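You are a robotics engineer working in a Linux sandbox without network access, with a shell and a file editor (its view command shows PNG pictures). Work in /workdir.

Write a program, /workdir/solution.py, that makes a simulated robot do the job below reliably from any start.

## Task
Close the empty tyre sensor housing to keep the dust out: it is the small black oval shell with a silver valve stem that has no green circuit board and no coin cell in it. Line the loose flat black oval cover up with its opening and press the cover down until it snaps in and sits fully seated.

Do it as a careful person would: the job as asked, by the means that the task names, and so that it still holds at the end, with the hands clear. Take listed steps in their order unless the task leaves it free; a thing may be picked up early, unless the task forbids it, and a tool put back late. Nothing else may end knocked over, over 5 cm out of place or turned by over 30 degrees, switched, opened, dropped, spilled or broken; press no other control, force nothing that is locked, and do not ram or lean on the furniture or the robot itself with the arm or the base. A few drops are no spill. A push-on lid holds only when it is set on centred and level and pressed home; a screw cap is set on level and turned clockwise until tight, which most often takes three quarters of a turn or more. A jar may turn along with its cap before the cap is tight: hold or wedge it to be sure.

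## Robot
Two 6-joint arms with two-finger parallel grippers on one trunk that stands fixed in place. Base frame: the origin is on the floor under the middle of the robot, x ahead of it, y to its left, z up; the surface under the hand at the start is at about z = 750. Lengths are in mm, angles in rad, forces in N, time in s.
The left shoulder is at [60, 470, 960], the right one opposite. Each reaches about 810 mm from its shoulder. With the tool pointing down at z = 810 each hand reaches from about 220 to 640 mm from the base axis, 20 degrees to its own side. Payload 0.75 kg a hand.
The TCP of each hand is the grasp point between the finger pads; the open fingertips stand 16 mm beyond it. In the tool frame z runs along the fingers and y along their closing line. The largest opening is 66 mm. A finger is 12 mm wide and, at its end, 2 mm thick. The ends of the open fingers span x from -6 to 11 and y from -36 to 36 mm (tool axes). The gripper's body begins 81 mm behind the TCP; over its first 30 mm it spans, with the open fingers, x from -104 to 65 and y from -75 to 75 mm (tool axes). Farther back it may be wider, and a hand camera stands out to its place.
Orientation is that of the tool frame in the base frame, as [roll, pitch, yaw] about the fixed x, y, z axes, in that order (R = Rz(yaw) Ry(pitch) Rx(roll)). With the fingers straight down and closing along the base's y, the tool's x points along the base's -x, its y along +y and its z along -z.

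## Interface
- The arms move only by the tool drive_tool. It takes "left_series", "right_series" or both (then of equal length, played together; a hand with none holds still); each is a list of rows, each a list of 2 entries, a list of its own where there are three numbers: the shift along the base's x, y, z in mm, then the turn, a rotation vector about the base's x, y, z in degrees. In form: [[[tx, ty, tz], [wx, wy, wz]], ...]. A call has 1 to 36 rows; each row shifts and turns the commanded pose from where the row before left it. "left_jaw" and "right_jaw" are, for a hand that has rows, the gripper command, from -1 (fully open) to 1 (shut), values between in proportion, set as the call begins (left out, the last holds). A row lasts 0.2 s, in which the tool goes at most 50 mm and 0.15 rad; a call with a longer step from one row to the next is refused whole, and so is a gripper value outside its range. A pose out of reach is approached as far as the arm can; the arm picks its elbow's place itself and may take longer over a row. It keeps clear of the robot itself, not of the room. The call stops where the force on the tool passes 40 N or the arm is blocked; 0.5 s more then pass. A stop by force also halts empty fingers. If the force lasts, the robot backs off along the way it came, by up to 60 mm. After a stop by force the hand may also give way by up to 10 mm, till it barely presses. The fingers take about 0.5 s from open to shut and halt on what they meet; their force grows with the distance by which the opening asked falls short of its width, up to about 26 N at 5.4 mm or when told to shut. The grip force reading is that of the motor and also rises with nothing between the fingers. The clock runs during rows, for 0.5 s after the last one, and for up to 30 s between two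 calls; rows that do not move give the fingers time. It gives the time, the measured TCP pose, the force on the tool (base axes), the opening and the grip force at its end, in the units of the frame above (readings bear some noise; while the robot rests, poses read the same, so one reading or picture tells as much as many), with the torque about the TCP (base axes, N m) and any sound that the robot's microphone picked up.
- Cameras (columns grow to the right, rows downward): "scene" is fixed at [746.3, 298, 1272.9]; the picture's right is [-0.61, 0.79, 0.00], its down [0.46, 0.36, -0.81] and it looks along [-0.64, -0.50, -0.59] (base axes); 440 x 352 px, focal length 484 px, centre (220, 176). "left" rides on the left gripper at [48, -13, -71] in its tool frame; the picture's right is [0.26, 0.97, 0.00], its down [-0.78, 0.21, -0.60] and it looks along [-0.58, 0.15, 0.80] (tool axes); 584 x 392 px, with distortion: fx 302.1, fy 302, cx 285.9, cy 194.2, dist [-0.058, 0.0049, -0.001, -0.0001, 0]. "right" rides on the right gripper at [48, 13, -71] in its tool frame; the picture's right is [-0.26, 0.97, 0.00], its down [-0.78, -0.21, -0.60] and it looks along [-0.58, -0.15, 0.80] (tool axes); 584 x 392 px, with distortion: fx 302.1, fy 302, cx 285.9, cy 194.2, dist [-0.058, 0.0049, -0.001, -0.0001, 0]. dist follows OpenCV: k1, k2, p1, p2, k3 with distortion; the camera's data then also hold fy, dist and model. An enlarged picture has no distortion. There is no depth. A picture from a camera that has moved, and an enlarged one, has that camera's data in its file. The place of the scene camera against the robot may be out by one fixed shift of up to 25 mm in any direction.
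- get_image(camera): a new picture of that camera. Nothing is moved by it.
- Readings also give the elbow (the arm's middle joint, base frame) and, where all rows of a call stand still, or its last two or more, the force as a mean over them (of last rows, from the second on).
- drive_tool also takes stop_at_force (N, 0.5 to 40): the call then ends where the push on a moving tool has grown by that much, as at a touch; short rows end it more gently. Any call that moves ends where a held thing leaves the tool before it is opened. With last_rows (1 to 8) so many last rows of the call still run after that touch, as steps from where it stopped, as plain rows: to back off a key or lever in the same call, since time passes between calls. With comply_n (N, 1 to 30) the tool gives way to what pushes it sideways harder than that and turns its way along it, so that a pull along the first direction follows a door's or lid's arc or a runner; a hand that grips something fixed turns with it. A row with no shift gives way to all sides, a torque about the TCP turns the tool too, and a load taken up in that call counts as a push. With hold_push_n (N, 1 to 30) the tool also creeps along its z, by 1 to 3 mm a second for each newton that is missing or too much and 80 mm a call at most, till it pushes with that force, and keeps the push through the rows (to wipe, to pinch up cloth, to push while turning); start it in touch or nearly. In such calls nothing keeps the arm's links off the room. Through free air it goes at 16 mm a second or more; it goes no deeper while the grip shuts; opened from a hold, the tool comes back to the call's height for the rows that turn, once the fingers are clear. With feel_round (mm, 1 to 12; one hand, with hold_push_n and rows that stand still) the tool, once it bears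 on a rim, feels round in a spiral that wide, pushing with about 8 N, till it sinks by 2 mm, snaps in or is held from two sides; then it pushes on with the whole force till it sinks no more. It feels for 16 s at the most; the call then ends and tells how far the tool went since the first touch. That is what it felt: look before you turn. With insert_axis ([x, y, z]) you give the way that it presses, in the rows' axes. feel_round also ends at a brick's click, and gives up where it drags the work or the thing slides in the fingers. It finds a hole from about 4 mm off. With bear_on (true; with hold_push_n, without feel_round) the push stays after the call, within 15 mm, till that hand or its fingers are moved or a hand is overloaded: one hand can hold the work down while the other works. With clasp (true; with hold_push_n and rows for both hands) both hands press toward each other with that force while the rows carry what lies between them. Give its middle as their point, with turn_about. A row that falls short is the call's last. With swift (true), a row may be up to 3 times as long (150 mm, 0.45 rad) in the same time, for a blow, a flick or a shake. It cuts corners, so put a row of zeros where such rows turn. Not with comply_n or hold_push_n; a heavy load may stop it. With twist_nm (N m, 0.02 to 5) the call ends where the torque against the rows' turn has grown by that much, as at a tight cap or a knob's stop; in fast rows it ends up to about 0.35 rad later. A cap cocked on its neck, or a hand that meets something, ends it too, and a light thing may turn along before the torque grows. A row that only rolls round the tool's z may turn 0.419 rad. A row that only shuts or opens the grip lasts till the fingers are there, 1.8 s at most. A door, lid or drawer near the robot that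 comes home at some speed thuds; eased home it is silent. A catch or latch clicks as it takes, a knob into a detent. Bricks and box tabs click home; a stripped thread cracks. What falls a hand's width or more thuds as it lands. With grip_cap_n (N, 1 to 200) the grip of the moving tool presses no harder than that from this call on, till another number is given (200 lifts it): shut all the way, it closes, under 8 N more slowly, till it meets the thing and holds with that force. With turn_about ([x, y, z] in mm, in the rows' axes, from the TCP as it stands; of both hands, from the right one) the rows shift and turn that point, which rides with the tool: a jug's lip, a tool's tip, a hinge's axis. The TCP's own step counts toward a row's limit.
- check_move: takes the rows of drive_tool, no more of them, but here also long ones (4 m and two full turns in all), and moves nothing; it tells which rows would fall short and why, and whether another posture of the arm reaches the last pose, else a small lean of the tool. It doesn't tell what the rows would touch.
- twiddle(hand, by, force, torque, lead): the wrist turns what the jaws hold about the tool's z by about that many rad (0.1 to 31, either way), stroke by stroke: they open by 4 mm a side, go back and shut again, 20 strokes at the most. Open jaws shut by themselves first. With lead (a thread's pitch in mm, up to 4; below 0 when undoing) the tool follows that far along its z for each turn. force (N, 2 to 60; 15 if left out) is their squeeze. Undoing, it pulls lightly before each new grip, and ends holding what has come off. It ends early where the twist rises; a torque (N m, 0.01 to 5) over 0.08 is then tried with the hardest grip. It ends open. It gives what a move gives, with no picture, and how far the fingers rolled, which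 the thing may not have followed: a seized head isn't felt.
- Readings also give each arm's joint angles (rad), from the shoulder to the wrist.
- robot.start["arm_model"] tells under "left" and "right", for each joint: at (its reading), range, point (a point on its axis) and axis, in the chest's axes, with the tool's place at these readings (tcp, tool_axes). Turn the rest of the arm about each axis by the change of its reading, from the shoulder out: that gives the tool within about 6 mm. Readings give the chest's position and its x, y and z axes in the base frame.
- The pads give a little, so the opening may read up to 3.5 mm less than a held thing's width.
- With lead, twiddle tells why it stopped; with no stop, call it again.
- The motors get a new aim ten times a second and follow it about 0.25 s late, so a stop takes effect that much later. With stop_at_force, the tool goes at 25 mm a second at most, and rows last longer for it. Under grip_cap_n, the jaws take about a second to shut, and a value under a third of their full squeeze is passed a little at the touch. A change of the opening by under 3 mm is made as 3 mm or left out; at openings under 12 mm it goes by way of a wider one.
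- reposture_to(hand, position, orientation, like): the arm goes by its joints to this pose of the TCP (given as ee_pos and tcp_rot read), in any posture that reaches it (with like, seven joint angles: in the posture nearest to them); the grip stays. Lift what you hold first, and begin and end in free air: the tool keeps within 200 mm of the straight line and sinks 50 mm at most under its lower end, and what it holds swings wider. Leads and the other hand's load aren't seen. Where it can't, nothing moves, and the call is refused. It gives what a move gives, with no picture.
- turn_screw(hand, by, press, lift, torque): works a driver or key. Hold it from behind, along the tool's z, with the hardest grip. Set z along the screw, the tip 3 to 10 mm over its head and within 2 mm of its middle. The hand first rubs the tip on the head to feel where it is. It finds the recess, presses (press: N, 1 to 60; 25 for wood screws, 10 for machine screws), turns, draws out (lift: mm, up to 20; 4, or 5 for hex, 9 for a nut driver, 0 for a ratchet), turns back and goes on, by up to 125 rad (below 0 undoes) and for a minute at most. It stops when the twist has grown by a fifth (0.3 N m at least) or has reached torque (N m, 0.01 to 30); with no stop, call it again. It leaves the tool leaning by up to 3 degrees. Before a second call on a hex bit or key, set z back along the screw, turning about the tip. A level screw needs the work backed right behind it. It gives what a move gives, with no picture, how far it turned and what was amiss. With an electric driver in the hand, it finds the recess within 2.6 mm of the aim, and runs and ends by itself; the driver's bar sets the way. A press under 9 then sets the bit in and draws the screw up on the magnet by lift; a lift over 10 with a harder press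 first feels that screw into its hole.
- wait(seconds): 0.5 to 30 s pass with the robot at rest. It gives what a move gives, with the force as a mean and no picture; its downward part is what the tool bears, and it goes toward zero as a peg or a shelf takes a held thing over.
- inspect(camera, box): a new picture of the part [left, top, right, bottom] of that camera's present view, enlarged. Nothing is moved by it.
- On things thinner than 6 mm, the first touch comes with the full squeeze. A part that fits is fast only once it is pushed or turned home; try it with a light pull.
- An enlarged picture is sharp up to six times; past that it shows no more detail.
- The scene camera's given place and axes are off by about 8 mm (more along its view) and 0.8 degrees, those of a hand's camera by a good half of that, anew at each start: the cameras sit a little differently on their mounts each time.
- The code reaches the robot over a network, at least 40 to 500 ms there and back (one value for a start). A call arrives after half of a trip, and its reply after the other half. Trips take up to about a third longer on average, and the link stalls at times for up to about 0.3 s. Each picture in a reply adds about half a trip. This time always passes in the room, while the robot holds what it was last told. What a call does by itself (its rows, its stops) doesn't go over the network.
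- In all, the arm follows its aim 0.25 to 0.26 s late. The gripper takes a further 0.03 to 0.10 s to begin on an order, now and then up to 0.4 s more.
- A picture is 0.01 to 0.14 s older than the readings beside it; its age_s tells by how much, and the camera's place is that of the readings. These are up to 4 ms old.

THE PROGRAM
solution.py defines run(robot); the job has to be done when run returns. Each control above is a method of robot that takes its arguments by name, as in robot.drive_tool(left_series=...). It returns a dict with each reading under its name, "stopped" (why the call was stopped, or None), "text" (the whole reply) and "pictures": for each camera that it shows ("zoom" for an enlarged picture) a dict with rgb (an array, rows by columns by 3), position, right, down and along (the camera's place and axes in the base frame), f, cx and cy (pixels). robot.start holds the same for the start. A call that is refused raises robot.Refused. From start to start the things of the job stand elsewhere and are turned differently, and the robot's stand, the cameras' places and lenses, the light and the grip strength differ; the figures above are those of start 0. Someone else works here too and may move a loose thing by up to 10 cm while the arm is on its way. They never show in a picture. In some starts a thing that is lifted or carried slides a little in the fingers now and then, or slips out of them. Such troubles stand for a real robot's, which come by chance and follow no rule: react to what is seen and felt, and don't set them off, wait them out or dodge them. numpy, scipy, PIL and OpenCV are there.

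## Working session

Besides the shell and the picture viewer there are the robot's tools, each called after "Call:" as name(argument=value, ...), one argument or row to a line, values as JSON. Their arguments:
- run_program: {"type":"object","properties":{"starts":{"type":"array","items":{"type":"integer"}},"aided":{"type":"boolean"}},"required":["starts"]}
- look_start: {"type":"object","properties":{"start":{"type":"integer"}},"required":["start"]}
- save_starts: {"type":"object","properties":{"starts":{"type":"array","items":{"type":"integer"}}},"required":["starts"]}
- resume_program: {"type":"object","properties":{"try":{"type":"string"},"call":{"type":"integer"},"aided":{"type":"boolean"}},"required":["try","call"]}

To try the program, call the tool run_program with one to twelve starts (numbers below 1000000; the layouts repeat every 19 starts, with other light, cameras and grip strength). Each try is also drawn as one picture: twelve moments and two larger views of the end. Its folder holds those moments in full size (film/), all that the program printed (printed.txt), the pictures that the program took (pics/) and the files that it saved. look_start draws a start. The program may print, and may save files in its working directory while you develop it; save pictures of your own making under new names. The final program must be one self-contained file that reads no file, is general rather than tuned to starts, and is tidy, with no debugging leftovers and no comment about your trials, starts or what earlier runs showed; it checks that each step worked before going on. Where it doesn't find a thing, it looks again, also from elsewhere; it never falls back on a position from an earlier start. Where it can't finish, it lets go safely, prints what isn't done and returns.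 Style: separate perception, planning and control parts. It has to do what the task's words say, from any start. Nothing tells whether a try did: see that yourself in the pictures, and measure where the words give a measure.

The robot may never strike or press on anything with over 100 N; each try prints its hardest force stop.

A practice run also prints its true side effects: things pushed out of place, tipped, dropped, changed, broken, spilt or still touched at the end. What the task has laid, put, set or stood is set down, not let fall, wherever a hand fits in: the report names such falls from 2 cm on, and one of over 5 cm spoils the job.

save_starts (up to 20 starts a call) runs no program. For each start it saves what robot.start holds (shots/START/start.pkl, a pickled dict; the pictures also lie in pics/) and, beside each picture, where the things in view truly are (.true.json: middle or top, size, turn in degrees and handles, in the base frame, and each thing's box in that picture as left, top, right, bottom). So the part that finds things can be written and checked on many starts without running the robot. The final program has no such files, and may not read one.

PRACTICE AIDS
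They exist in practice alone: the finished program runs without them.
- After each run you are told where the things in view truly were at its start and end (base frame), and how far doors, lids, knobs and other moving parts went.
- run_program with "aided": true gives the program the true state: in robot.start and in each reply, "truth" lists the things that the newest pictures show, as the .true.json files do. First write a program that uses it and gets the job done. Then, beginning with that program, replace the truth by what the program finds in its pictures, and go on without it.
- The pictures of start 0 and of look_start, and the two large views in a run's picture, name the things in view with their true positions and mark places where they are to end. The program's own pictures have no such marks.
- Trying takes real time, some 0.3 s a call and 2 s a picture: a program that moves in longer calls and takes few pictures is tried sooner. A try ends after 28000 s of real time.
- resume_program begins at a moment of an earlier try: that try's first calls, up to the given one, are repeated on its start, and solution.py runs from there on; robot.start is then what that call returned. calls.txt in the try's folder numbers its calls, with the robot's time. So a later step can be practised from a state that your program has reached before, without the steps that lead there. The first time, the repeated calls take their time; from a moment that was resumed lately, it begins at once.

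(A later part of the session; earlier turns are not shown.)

```bash
cd /workdir && cat src/b_vision.py
```

```text
# ---------------------------------------------------------------- perception

def redness(rgb):
    """How much redder each pixel is than grey plastic; full glare, which only the table gives, counts as red."""
    red, green, _ = cv2.split(cv2.GaussianBlur(rgb, (0, 0), 0.6))
    lit = (green > 15) & (red < 200)
    grey = np.percentile(red[lit] / green[lit], 2) if lit.any() else 1.0
    return np.maximum(np.maximum(red - grey * green, 0), 0.4 * (red - 120)).astype(np.float32)


class View:
    """A picture, the pose of its camera, and which parts of it are free of known things in front."""

    def __init__(self, picture, camera):
        self.rgb = np.asarray(picture["rgb"], np.float32)
        self.camera = camera
        self.focal = np.array([picture["f"], picture.get("fy", picture["f"])], float)
        self.centre = np.array([picture["cx"], picture["cy"]], float) - 0.5
        self.radial = np.array(picture.get("dist", (0, 0)), float)[:2]
        self.size = np.array(self.rgb.shape[1::-1])
        self.red = redness(self.rgb)
        self.table = np.clip((self.red - 4) / 14, 0, 1)
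        self.free = np.ones_like(self.red)

    def project(self, pose, points):
        """The pixels of points that are given in the frame `pose`."""
        local = apply(inverse(self.camera) @ pose, points)
        flat = local[..., :2] / np.maximum(local[..., 2:], 1e-3)
        square = np.minimum((flat ** 2).sum(axis=-1, keepdims=True), 2.5)
        return flat * (1 + self.radial[0] * square + self.radial[1] * square ** 2) * self.focal + self.centre

    def cast(self, pose, pixels, heights):
        """The x and y in the frame `pose` at which the pixels of an enlarged picture lie, for each height."""
        camera = inverse(pose) @ self.camera
        rays = np.c_[(pixels - self.centre) / self.focal, np.ones(len(pixels))] @ camera[:3, :3].T
        return camera[:2, 3] + rays[:, :2] / rays[:, 2:] * (np.reshape(heights, (-1, 1, 1)) - camera[2, 3])

    def scale(self, pose):
        """Pixels per mm at the origin of `pose`."""
        return self.focal[0] / max((inverse(self.camera) @ pose)[2, 3], 40.0)

    def sample(self, image, pixels):
        pixels = np.atleast_2d(pixels).astype(np.float32)
        return cv2.remap(image, pixels[..., 0], pixels[..., 1], cv2.INTER_LINEAR, borderValue=(np.nan,) * 4)

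    def without(self, pose, *bodies):
        """This view with the given convex bodies masked out."""
        view = copy.copy(self)
        view.free = self.free.copy()
        for corners in bodies:
            pixels = np.round(np.clip(self.project(pose, corners), -2e4, 2e4)).astype(np.int32)
            cv2.fillConvexPoly(view.free, cv2.convexHull(pixels), 0)
        return view

    def shows(self, pixels):
        return self.sample(self.free, pixels).reshape(pixels.shape[:-1]) > 0.99


def camera_pose(picture):
    axes = np.array([picture["right"], picture["down"], picture["along"]]).T
    return frame(picture["position"], Rotation.from_matrix(axes).as_matrix())


def peak_offset(before, at, after):
    """Where the parabola through three samples has its top, in samples from the middle one."""
    return np.clip(0.5 * (before - after) / np.minimum(before - 2 * at + after, -1e-6), -0.5, 0.5)


def solve(residuals, start, spread, noise):
    """Robust least squares for values that are expected within about `spread` of zero."""
    values = np.array(start, float)
    stiffness = np.eye(len(values)) / np.square(spread)
    for _ in range(6):
        misfit = residuals(values) / noise
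        slope = np.array([residuals(values + d) / noise - misfit for d in np.eye(len(values)) * 1e-3]) / 1e-3
        weighted = slope / (1 + (misfit / 2) ** 2)
        step = np.linalg.solve(weighted @ slope.T + stiffness, weighted @ misfit + stiffness @ values)
        values -= step
        if np.abs(step).max() < 0.005:
            break
    return values


def search_ovals(view, plane, reach, angles, step, count):
    """The poses on a plane, within `reach` of its origin, that look most like a black oval on the table."""
    half = np.ceil((COVER.outline[0] / 2 + 6) / step) * step
    places = grid(reach[0] + half, reach[1] + half, step)
    pixels = view.project(plane, places)
    top = np.where(view.shows(pixels), view.sample(view.table, pixels) - 0.5, 0).astype(np.float32)
    layers = []
    for angle in angles:
        distance = oval_distance(apply(turn(Z, -angle), grid(half, half, step)), *COVER.outline) - 0.5
        inside = (distance < 0) * np.where(distance > -5, 3.0, 1.0)
        outside = 1.0 * ((distance > 0) & (distance < 5))
        kernel = outside / outside.sum() - inside / inside.sum()
        layers.append(cv2.matchTemplate(top, kernel.astype(np.float32), cv2.TM_CCORR))
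    border = int(half / step)
    places, scores, best = places[border:-border, border:-border], np.max(layers, axis=0), np.argmax(layers, axis=0)
    poses = []
    while len(poses) < count and scores.max() > 0.2:
        peak = np.unravel_index(scores.argmax(), scores.shape)
        poses.append(plane @ upright(*places[peak], angles[best[peak]]))
        scores[np.linalg.norm(places - places[peak], axis=-1) < 30] = 0
    return poses


# ---- the cover, by the outline of its top

def outline_points(outline, count=160):
    """Evenly spread points of an outline, and their outward normals."""
    ring = oval(*outline)
    ring = np.vstack([ring, ring[:1]])
    way = np.r_[0, np.cumsum(np.linalg.norm(np.diff(ring, axis=0), axis=1))]
    points = np.array([np.interp(np.arange(count) / count * way[-1], way, values) for values in ring.T]).T
    normals = np.cross(np.roll(points, -1, axis=0) - np.roll(points, 1, axis=0), Z)
    return points, normals / np.linalg.norm(normals, axis=1, keepdims=True)


def find_edges(view, pixels, normals, reach):
    """Near each pixel, the first step outward from grey plastic to red table or dark shade, and whether there is one."""
    steps = np.arange(-np.ceil(reach) - 4.5, np.ceil(reach) + 4.6, 0.5)
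    tangents = np.c_[-normals[:, 1], normals[:, 0]]
    lines = pixels[:, None] + steps[None, :, None] * normals[:, None]
    image = np.dstack([view.red, view.rgb[..., 2]])
    profiles = np.mean([view.sample(image, lines + k * tangents[:, None]) for k in range(-3, 4)], axis=0)
    red, blue = np.lib.stride_tricks.sliding_window_view(profiles.transpose(2, 0, 1), 17, axis=2)
    kernel = np.arange(-8, 9) * np.exp(-0.5 * (np.arange(-8, 9) / 2.4) ** 2)
    kernel /= kernel[9:].sum()
    rise = np.nan_to_num(np.maximum(red @ kernel, 0) + 0.7 * np.maximum(-blue @ kernel, 0))
    before, at, after = rise[:, :-2], rise[:, 1:-1], rise[:, 2:]
    clutter = np.nan_to_num(3 * red[:, 1:-1, 0] + 0.2 * blue[:, 1:-1, 0]) + 4
    peaks = np.where((at >= before) & (at >= after), at / (at + clutter), 0)
    first = np.maximum.accumulate(np.pad(peaks, ((0, 0), (1, 0)))[:, :-1], axis=1) < 0.25
    scores = peaks * np.where(first, 1, 0.3) * np.exp(-0.5 * (steps[9:-9] / reach) ** 2)
    best = np.arange(len(pixels)), scores.argmax(axis=1)
    offset = steps[9:-9][best[1]] + 0.5 * peak_offset(before[best], at[best], after[best])
    return pixels + offset[:, None] * normals, peaks[best] > 0.2


def fit_cover(view, guess, spread, reaches):
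    """Fit the cover's outline to the picture; gives its pose and the share of the visible outline that was found.

    `spread` tells how far the guess may be off along and about its own axes, and `reaches` how far
    to search in each round. A seventh value takes up how far the picture's blur shifts all edges.
    """
    points, outward = outline_points(COVER.outline)
    values, scale, share = np.zeros(7), view.scale(guess), 0.0
    for reach in reaches:
        reach = max(reach * scale, 2.0)
        pose = guess @ from_vector(values[:6])
        pixels = view.project(pose, points)
        tangents = view.project(pose, points + 0.1 * np.cross(Z, outward)) - pixels
        normals = np.c_[-tangents[:, 1], tangents[:, 0]] / np.linalg.norm(tangents, axis=1, keepdims=True)
        usable = view.shows(pixels + 4 * normals) & view.shows(pixels)
        edges, found = find_edges(view, pixels, normals, reach)
        found &= usable
        if found.sum() < 25:
            return pose, 0.0

        def residuals(v):
            return ((view.project(guess @ from_vector(v[:6]), points) - edges) * normals).sum(axis=1)[found] + v[6]

        values = solve(residuals, values, np.r_[spread, 0.5], max(reach / 5, 0.6))
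        share = np.sum(np.abs(residuals(values)) < max(1.2, 0.3 * scale)) / usable.sum()
    return guess @ from_vector(values[:6]), share


def looks_plain(view, pose):
    """Whether the oval at a pose is evenly grey, apart from the mark near the cover's middle."""
    places = grid(26, 9, 0.25)
    pixels = view.project(pose, places)
    wanted = view.shows(pixels) & (np.abs(places[..., 0]) > 4)
    if wanted.mean() < 0.3:
        return False
    light = np.log(cv2.GaussianBlur(np.nan_to_num(view.sample(view.rgb, pixels))[..., 1], (0, 0), 1) + 15)
    marks = np.abs(light - cv2.medianBlur(light, 5)) + cv2.morphologyEx(light, cv2.MORPH_TOPHAT, np.ones((9, 9)))
    return np.mean(marks[wanted] > 0.25) < 0.01 and view.sample(view.table, pixels)[wanted].mean() < 0.4


def locate_cover(view, guess, reach):
    """The cover's pose from a guess that is off by up to `reach`, or None where it isn't to be seen."""
    starts = search_ovals(view, guess, (reach, reach), range(-15, 16, 3), 1.0, 1) + [guess]
    fits = [fit_cover(view, start, [3, 3, 8, 4, 4, 3], (3, 2, 1.5, 0.7, 0.5)) for start in starts]
    pose, share = max(fits, key=lambda fit: fit[1])
    return pose if share > 0.7 and looks_plain(view, pose) else None


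# ---- the housing, by its specks

PATTERN_STEP = 0.2


def find_specks(view, scale):
    """The pixels at the middle of light specks; lines and edges give none."""
    sigma = 0.45 * scale
    light = cv2.GaussianBlur(np.log(view.rgb[..., 1] + view.rgb[..., 2] + 30), (0, 0), sigma)
    xx, yy, xy = (cv2.Sobel(light, cv2.CV_32F, *order) * sigma ** 2 / 4 for order in ((2, 0), (0, 2), (1, 1)))
    bulge = cv2.GaussianBlur(np.maximum(-(xx + yy) / 2 - np.hypot((xx - yy) / 2, xy), 0), (0, 0), sigma / 2)
    peaks = (bulge == cv2.dilate(bulge, np.ones((5, 5)))) & (bulge > 0.012) & (view.free > 0)
    rows, columns = np.add(np.nonzero(peaks[1:-1, 1:-1]), 1)
    return np.c_[columns + peak_offset(*(bulge[rows, columns + k] for k in (-1, 0, 1))),
                 rows + peak_offset(*(bulge[rows + k, columns] for k in (-1, 0, 1)))]


def vote_poses(view, specks, guess, reach, angles, heights, count):
    """The poses near a guess for which most pairs of a known and a seen speck agree."""
    cell, candidates = 0.5, []
    half = int(reach / cell)
    size = 2 * half + 1
    for height in heights:
        places = view.cast(guess, specks, SPECKS[:, 2] + height)
        for angle in angles:
            cells = np.round((places - apply(turn(Z, angle), SPECKS)[:, None, :2]) / cell).reshape(-1, 2) + half
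            cells = cells[((cells >= 0) & (cells < size)).all(axis=1)].astype(int)
            votes = np.bincount(cells @ [size, 1], minlength=size ** 2).reshape(size, size).astype(np.float32)
            votes = cv2.GaussianBlur(votes, (0, 0), 0.9) - cv2.GaussianBlur(votes, (0, 0), 3)
            x, y = (np.array(np.unravel_index(votes.argmax(), votes.shape)) - half) * cell
            candidates.append((votes.max(), guess @ upright(x, y, height, angle)))
    return [pose for _, pose in sorted(candidates, key=lambda candidate: -candidate[0])[:count]]


def fit_specks(view, specks, guess, spread, reaches):
    """Fit the known specks to the seen ones; gives the pose, and which of them match and which are in view."""
    values, scale, tree = np.zeros(6), view.scale(guess), cKDTree(specks)
    for reach in reaches:
        pixels = view.project(guess @ from_vector(values), SPECKS)
        distance, nearest = tree.query(pixels)
        visible = view.shows(pixels)
        paired = visible & (distance < reach * scale)
        if paired.sum() < 3:
            break

        def residuals(v):
            return (view.project(guess @ from_vector(v), SPECKS[paired]) - specks[nearest[paired]]).ravel()

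        values = solve(residuals, values, spread, reach * scale / 3)
    return guess @ from_vector(values), visible & (distance < 0.35 * scale), visible


def match_housing(view, guess, reach, angles, heights, spread, reaches):
    """The best of several fits of the housing's specks."""
    specks = find_specks(view, view.scale(guess))
    if len(specks) < 3:
        return guess, np.zeros(len(SPECKS), bool), np.ones(len(SPECKS), bool)
    starts = vote_poses(view, specks, guess, reach, angles, heights, 6)
    return max((fit_specks(view, specks, start, spread, reaches) for start in starts), key=lambda fit: fit[1].sum())


def locate_housing(view, guess, reach):
    """The empty housing's pose from a guess that is off by up to `reach` and may be end for end, or None."""
    angles = np.r_[-15:16:3, 165:196:3]
    pose, matched, visible = match_housing(view, guess, reach, angles, (-14, -7, 0, 7, 14), np.array([3, 3, 8, 5, 5, 3]),
                                           (1.2, 1.2, 0.9, 0.9, 0.6, 0.5, 0.5))
    on_floor = matched & (SPECKS[:, 2] < -4)
    return pose if matched.sum() >= max(22, 0.33 * visible.sum()) and on_floor.sum() >= 4 else None


def rim_pattern(view, housing, margin):
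    """The fine pattern in the plane of the housing's rim, seen from above, and where it is in view."""
    places = grid(34 + margin, 16 + margin, PATTERN_STEP) + 0.3 * Z
    pixels = view.project(housing, places)
    seen = view.shows(pixels).astype(np.float32)
    light = np.log(np.nan_to_num(view.sample(view.rgb, pixels))[..., 1:].sum(axis=-1) + 30) * seen
    fine, coarse = (cv2.GaussianBlur(light, (0, 0), sigma) / (cv2.GaussianBlur(seen, (0, 0), sigma) + 1e-3)
                    for sigma in (1.2, 5))
    return np.clip(fine - coarse, -0.25, 0.25) * seen, seen


def learn_rim(view, housing):
    """The pattern of the rim alone, and the band that it fills."""
    pattern, seen = rim_pattern(view, housing, 0)
    band = seen * (np.abs(oval_distance(grid(34, 16, PATTERN_STEP), *HOUSING.outline) + 1.5) < 1.3)
    return pattern * band, band


def follow_rim(view, rim, guess, reach):
    """The housing's pose by what shows of its rim, from a guess that is shifted by up to `reach`, or None."""
    known, band = rim
    pattern, seen = rim_pattern(view, guess, reach)
    shared, known_energy, seen_energy = (cv2.matchTemplate(image, template, cv2.TM_CCORR) for image, template in
                                         ((pattern, known), (seen, known ** 2), (pattern ** 2, band)))
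    floor = 0.02 * np.sum(known ** 2)
    scores = shared / np.sqrt((np.abs(known_energy) + floor) * (np.abs(seen_energy) + floor))
    row, column = np.add(np.unravel_index(scores[1:-1, 1:-1].argmax(), np.subtract(scores.shape, 2)), 1)
    peak = np.array([column + peak_offset(*scores[row, column - 1:column + 2]),
                     row + peak_offset(*scores[row - 1:row + 2, column])])
    view.scores = scores
    return guess @ shift(*peak * PATTERN_STEP - reach) if scores[row, column] > 0.1 else None


LOCATE = {COVER: locate_cover, HOUSING: locate_housing}


# ---- the fingers

def finger_edges(opening):
    """Points along the end and the far edge of each finger, in the frame between the fingertips."""
    lines = np.array([[(5.2, -0.2, 0), (-5.9, -0.2, 0)], [(-5.9, -0.2, 0), (-13.7, 2.1, 22)]]) + [0, opening / 2, 0]
    lines = np.vstack([lines, lines[:, ::-1] * [1, -1, 1]])
    part = np.linspace(0.1, 0.9, 12)[None, :, None]
    return lines[:, :1] * (1 - part) + lines[:, 1:] * part


def finger_bodies(opening):
    """The corners of both fingers with a small margin, in the frame between the fingertips."""
    corners = np.array([(5.6, -0.6, -0.4), (-6.3, -0.6, -0.4), (5.6, 2.4, -0.4), (-6.3, 2.4, -0.4),
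                        (14, -0.6, 50), (-25, -0.6, 50), (14, 26, 50), (-25, 26, 50)]) + [0, opening / 2, 0]
    return corners, corners * [1, -1, 1]


def locate_camera(pictures, mount, opening):
    """Where a hand's camera truly sits, from the open fingers in pictures with different backgrounds."""
    view = View(pictures[0], mount)
    contrast = np.mean([np.log(np.float32(picture["rgb"]) + 8) @ np.float32([1.3, -0.35, -0.65])
                        for picture in pictures], axis=0)
    lines = finger_edges(opening)
    points = lines.reshape(-1, 3)
    along = np.diff(view.project(frame(), lines[:, [0, -1]]), axis=1)[:, 0]
    normals = np.c_[along[:, 1], -along[:, 0]] / np.linalg.norm(along, axis=1)[:, None]
    normals = np.repeat(normals, lines.shape[1], axis=0)
    offset = np.zeros(3)
    for step, blur, cap in ((1.0, 1.5, 0.5), (0.08, 0.8, 1.0)):
        smooth = cv2.GaussianBlur(contrast, (0, 0), blur)
        trials = offset + step * np.mgrid[-18:19, -18:19, -18:19].reshape(3, -1).T
        pixels = view.project(frame(), points[:, None] + trials[None]).reshape(len(points), 37, -1, 2)
        rise = [view.sample(smooth, line + 1.3 * blur * normal) - view.sample(smooth, line - 1.3 * blur * normal)
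                for line, normal in zip(pixels, normals)]
        offset = trials[np.argmax(np.clip(np.nan_to_num(rise), -0.2, cap).sum(axis=0))]
    return shift(*-offset) @ mount
```

```bash
cd /workdir && cat src/c_plan.py xlib.py x1.py x4.py t18.py dev.py sh.py t13.py ed.py
```

```text
# ---------------------------------------------------------------- planning

REACH = 586.0           # of the TCP from the shoulder's axis, with the fingers straight down
WRIST_LENGTH = 216.0    # from the wrist to the fingertips
GRIP_PLACE = 16.5       # the cover is held this far from its middle, which keeps the fingers off the stem
CARRY_HEIGHT = 36.0
TRANSIT_HEIGHT = 110.0


def toward(pose, shoulder):
    """The level direction from a pose to a shoulder."""
    return (shoulder[:3, 3] - pose[:3, 3]) * [1, 1, 0] / span(pose, shoulder)


def facing(pose, shoulder):
    """A part's pose, turned end for end if need be so that its x points to the shoulder's side."""
    return pose if pose[:3, 0] @ toward(pose, shoulder) >= 0 else pose @ turn(Z, 180)


def overreach(part, shoulder):
    """How far a part lies beyond where an upright hand can hold its nearer end."""
    return span(facing(part, shoulder) @ shift(GRIP_PLACE) @ inverse(TIPS), shoulder) - REACH


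def leaning(tips, shoulder):
    """A pose of the fingertips, leant toward the shoulder as far as the arm needs to reach it."""
    inward = toward(tips, shoulder)
    beyond = max(span(tips @ shift(z=WRIST_LENGTH) @ inverse(TIPS), shoulder) - REACH, 0)
    by_leaning = min(beyond, WRIST_LENGTH / 2)
    lean = turn(np.cross(Z, inward), np.degrees(np.arcsin(by_leaning / WRIST_LENGTH)))
    return frame(tips[:3, 3] + inward * (beyond - by_leaning), lean[:3, :3] @ tips[:3, :3])


def clearance(housing, cover):
    """The gap between the housing with its stem, and a cover with room for the fingers beside it."""
    stem = np.linspace(STEM[:4].mean(axis=0), STEM[4:].mean(axis=0), 2)[:, None] + np.linspace(-20, 20, 5)[:, None] * Y
    taken = apply(inverse(cover) @ housing, np.vstack([oval(*HOUSING.outline), stem.reshape(-1, 3)]))
    return oval_distance(taken, COVER.outline[0], 55, 10).min()


def drawn(housing, shoulder):
    """Where the housing has to be drawn for an arm to close it; its own pose if it is near enough."""
    beyond = overreach(housing, shoulder)
    return shift(*toward(housing, shoulder) * (beyond + 10)) @ housing if beyond > 0 else housing


def closing_effort(housing, cover, shoulder):
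    """How ill an arm is placed to close the housing: the way to draw it, and tolls for a handover and a crowd."""
    goal = drawn(housing, shoulder)
    crowded = goal is not housing and clearance(goal, cover) < 10
    return span(goal, housing) + 8 * (overreach(cover, shoulder) > 0) + 40 * crowded


def free_spot(housings, shoulders, near):
    """A place for the cover in front of the robot that these arms reach and that is clear of the housing's poses."""
    def cost(spot):
        beyond = max(overreach(spot, shoulder) for shoulder in shoulders)
        gap = min(clearance(housing, spot) for housing in housings)
        return 3 * max(beyond + 20, 0) + 2 * max(35 - gap, 0) + 0.02 * span(spot, near)

    return min((upright(x, y, TABLE_HEIGHT + COVER.height, 90) for x in (335, 355, 375, 395) for y in range(-200, 201, 10)),
               key=cost)


def hovering(housing, held, gap):
    """The pose of the fingertips in which the held cover is lined up, and it and they are `gap` over the rim."""
    tips = housing @ shift(z=COVER.height) @ inverse(held)
    lowest = apply(tips, [(x, y, 0) for x in (-6, 6) for y in (-15, 15)])[:, 2].min()
    return shift(z=gap + max(housing[2, 3] - lowest, 0)) @ tips


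def misalignment(cover, housing):
    """How far a cover is out of line with the opening: along its length, and sideways at its worse end."""
    ends = apply(inverse(housing) @ cover, np.outer([-30, 30], X))
    return abs(ends[:, 0].mean()), np.abs(ends[:, 1]).max()


def carry_path(start, goal):
    """A level way that keeps to the robot's side of the table, and turns only in its last leg."""
    corner = start.copy()
    corner[:3, 3] = min(start[0, 3], goal[0, 3]), goal[1, 3], goal[2, 3]
    return [corner, goal]

import pickle,time,inspect as _i,traceback
np.set_printoptions(precision=2,suppress=True,linewidth=190)
LOG=[]
DBG=open('dbg.txt','w')
def note(*a): print(*a,file=DBG,flush=True)
def where(): return '<'.join(f.function for f in _i.stack(0)[2:9] if f.function not in('close_up','run','w','sight','f','<module>','_run_code','_run_module_code','_run_module_as_main','run_path','close_housing','main'))[:40]
_view=Hand.view
def _logged_view(self,picture):
    v=_view(self,picture)
    ok,jpg=cv2.imencode('.png',picture['rgb'])
    LOG.append(dict(tag=where(),pic=dict(picture,rgb=jpg),tips=self.tips,tool=self.tool,cam=self.mount,opening=self.opening,side=self.side,held=self.held,truth=getattr(self.robot,'truth',None),fits=[],call=getattr(self.robot,'calls',0),skew=self.skew,poses={p.name:q for p,q in JOB[0].poses.items()} if JOB else {}))
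    v.entry=LOG[-1];v.index=len(LOG)-1
    return v
Hand.view=_logged_view
JOB=[]
_init=Job.__init__
def init(self,robot): _init(self,robot);JOB.append(self)
Job.__init__=init
def said(view,name,pose,q):
    if hasattr(view,'entry'):
        e=view.entry;e['fits'].append((name,pose))
        note(f"[{view.index}] c{e['call']} {e['side'][0]} {e['tag'][:18]} {name[:4]} {q} rel",to_vector(inverse(e['tips'])@pose),'abs',pose[:3,3].round(1),round(heading(pose),1),to_vector(inverse(level(pose))@pose)[3:5].round(1))
_fit=fit_cover
def fit_cover(view,*a,**k):
    pose,share=_fit(view,*a,**k)
    if _i.stack(0)[1].function not in('locate_cover','<listcomp>'): said(view,'cover',pose,f'{share:.2f}')
    view.shares=getattr(view,'shares',[])+[round(float(share),2)]
    return pose,share
_lc=locate_cover
def locate_cover(view,*a,**k):
    pose=_lc(view,*a,**k)
    if pose is None: note(f'[{view.index}] no cover',view.shares)
    else: said(view,'cover',pose,max(view.shares))
    return pose
LOCATE[COVER]=locate_cover
_match=match_housing
def match_housing(view,*a,**k):
    pose,m,v=_match(view,*a,**k);said(view,'housing',pose,f'{m.sum()}/{v.sum()}');return pose,m,v
def spy(cls,name,after):
    f=getattr(cls,name)
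    def w(self,*a,**k):
        t0=self.tips if hasattr(self,'tips') else None
        r=f(self,*a,**k);note('   ',name,*after(self,t0,r,a,k));return r
    setattr(cls,name,w)
_fr=follow_rim
def follow_rim(view,rim,guess,reach):
    p=_fr(view,rim,guess,reach);s=view.scores.copy();m=s.max();r,c=np.unravel_index(s.argmax(),s.shape);s[max(r-5,0):r+6,max(c-5,0):c+6]=0
    if p is not None: said(view,'housing',p,f'ncc {m:.2f}/{s.max():.2f} d {to_vector(inverse(guess)@p)[:2]}')
    else: note('rim lost',m)
    return p
spy(Arm,'press_harder',lambda s,t,r,a,k:(a[0],'moved',difference(s.tips,t),'z',round(s.tips[2,3],2),s.reply.get(s.side+'_wrist_force')))
spy(Arm,'touch',lambda s,t,r,a,k:('moved',difference(s.tips,t),'z',round(s.tips[2,3],2),s.reply.get(s.side+'_mean force')))
spy(Arm,'grip',lambda s,t,r,a,k:(a[0],'->',s.opening,difference(s.tips,t)[:3]))
spy(Arm,'withdraw',lambda s,t,r,a,k:(round(a[0]),difference(s.tips,t)))
spy(Arm,'travel',lambda s,t,r,a,k:(s.side[0],a[0][:3,3].round(),round(heading(a[0])),'err',difference(s.tips,a[0]).round(1)))
spy(Arm,'settle',lambda s,t,r,a,k:(r,difference(a[0],s.tips)))
_sinit=Setback.__init__
def sinit(self,*a): _sinit(self,*a);note('SETBACK',*a)
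Setback.__init__=sinit
class Proxy:
    def __init__(s,r): s.r=r;s.start=r.start;s.Refused=r.Refused;s.truth=None;s.calls=0;s.last={}
    def __getattr__(s,n):
        def f(**k):
            a=getattr(s.r,n)(**k);s.calls+=1
            if a.get('truth'):
                s.truth=[t for t in a['truth'] if t['name'] in('sensor cover','empty sensor housing')]
                for t in s.truth:
                    d=(t['centre'],t['yaw'],t.get('tilt'),t['foot_top_z'])
                    o=s.last.get(t['name'])
                    if not o or (n in('inspect','get_image') and o!=d) or (t['name'][0]=='e' and o!=d): s.last[t['name']]=d;note('      truth',t['name'][-7:],*d)
            ex=[l for l in a['text'].split('\n') if l.startswith(('heard','stopped'))]
            if ex or a['stopped']: note('   call',s.calls,n,ex,a['stopped'])
            return a
        return f
def dump(): pickle.dump(LOG,open('log.pkl','wb'))
STEPS=[]
_pj=Arm.push_joints
def push_joints(self,change,*a,**k):
    q0=self.joints.copy();t0=self.tips;_pj(self,change,*a,**k)
    STEPS.append(dict(side=self.side,q0=q0,change=change.copy(),qc=self.linkage.joints_for(self.command,self.joints),q=self.joints.copy(),who=_i.stack(0)[1].function,call=self.robot.calls,move=difference(self.tips,t0),z=self.tips[2,3]))
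Arm.push_joints=push_joints
def dump(): pickle.dump(LOG,open('log.pkl','wb'));pickle.dump(STEPS,open('steps.pkl','wb'))
def run(robot):
  robot=Proxy(robot)
  try:
    j=Job(robot);j.prepare()
    for k in range(3):
      try: j.close_housing();break
      except Setback as e: print(repr(e));j.recover()
    j.park(j.hand)
  except Exception as e: print(traceback.format_exc())
  finally: dump()
def run(robot):
  robot=Proxy(robot);rng=np.random.default_rng(1)
  try:
    j=Job(robot);j.prepare()
    for h,pts in((j.hands[0],[(350,100),(400,0)]),(j.hands[1],[(367,-90),(400,-10)])):
      j.use(h)
      for x,y in pts:
        g=facing(upright(x,y,830,0),h.shoulder)
        h.travel(shift(z=60)@g);h.travel(g)
        for k in range(5):
            h.settle(g@shift(*rng.uniform(-2,2,3)),.25,.9,.35,6);h.relax()
  except Exception as e: print(traceback.format_exc())
  finally: dump()
from dev import *
S=pickle.load(open(f'runs/{sys.argv[1].replace(".","_start")}/steps.pkl','rb'))
a,b=eval(sys.argv[2])
for s in S[a:b]:
    print(s['side'][0],s['who'][:6].ljust(6),' | '.join(f"{s['change'][k]*1e3:6.1f} got {(s['q']-s['q0'])[k]*1e3:6.1f} lead {(s['qc']-s['q'])[k]*1e3:5.1f}" for k in (0,1,2,4)),s['move'][:3].round(1))
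import pickle,json,glob,sys
src=''.join(open(f).read() for f in sorted(glob.glob('/workdir/src/[a-z]_*.py')))
exec(src)
from mont import mont
np.set_printoptions(precision=2,suppress=True,linewidth=190)
def toolpose(r,h): return frame(r[h+'_ee_pos'],Rotation.from_euler('xyz',r[h+'_tcp_rot']).as_matrix())
def bgr(rgb,g=.65): return np.ascontiguousarray((255*(np.nan_to_num(rgb)[:,:,::-1]/255.)**g).astype(np.uint8))
def draw(view,uv,col=(0,255,0),im=None,r=12):
    if im is None: im=bgr(view.rgb)
    for u in np.reshape(uv,(-1,2)): cv2.circle(im,(int(u[0]*16),int(u[1]*16)),r,col,-1,cv2.LINE_AA,4)
    return im
def truths(s):
    T={}
    for c in ['scene','left','right']:
        for t in json.load(open(f'shots/{s}/pics/000_{c}.true.json'))['things']: T.setdefault(t['name'],t)
    return T
def load(run):
    L=pickle.load(open(f'/workdir/runs/{run.replace(".","_start")}/log.pkl','rb'))
    for e in L: e['pic']['rgb']=cv2.imdecode(e['pic']['rgb'],1)
    return L
def view_of(e):
    v=View(e['pic'],e['tips']@e['cam'])
    return v.without(e['tips'],*finger_bodies(e['opening']))
def label(im,t): cv2.putText(im,t,(5,20),0,.6,(255,255,0),1);return im
from dev import *
L=load(sys.argv[1]);sl=eval('np.r_[%s]'%sys.argv[2]) if len(sys.argv)>2 and sys.argv[2]!=':' else range(len(L))
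o=[]
for i in sl:
    if i>=len(L): break
    e=L[i];im=label(bgr(e['pic']['rgb']),f"{i} {e['side'][0]} {e['tag']}");v=view_of(e)
    for part,pose in e.get('fits',[]):
        if part=='cover': draw(v,v.project(pose,outline_points(COVER.outline,50)[0]),im=im,r=16)
        else: draw(v,v.project(pose,SPECKS),im=im,r=14,col=(255,255,0))
    o.append(im)
mont(o,'v/a.png',int(sys.argv[3]) if len(sys.argv)>3 else 4,float(sys.argv[4]) if len(sys.argv)>4 else .7)
from dev import *
L=load(sys.argv[1]);o=[]
for i in eval(sys.argv[2]):
    e=L[i];im=bgr(e['pic']['rgb'],.55);v=view_of(e);H=e['poses']['housing']
    draw(v,v.project(H,SPECKS[SPECKS[:,2]>-4]),im=im,r=14,col=(255,255,0));o.append(im)
mont(o,'v/a.png',2,1.3)
def sub(path,old,new,count=1):
    path='/workdir/'+path
    s=open(path).read();assert old in s,(path,old);open(path,'w').write(s.replace(old,new,count))
def between(path,a,b,new):
    path='/workdir/'+path
    s=open(path).read();i=s.index(a);j=s.index(b,i) if b else len(s);open(path,'w').write(s[:i]+new+s[j:])
```

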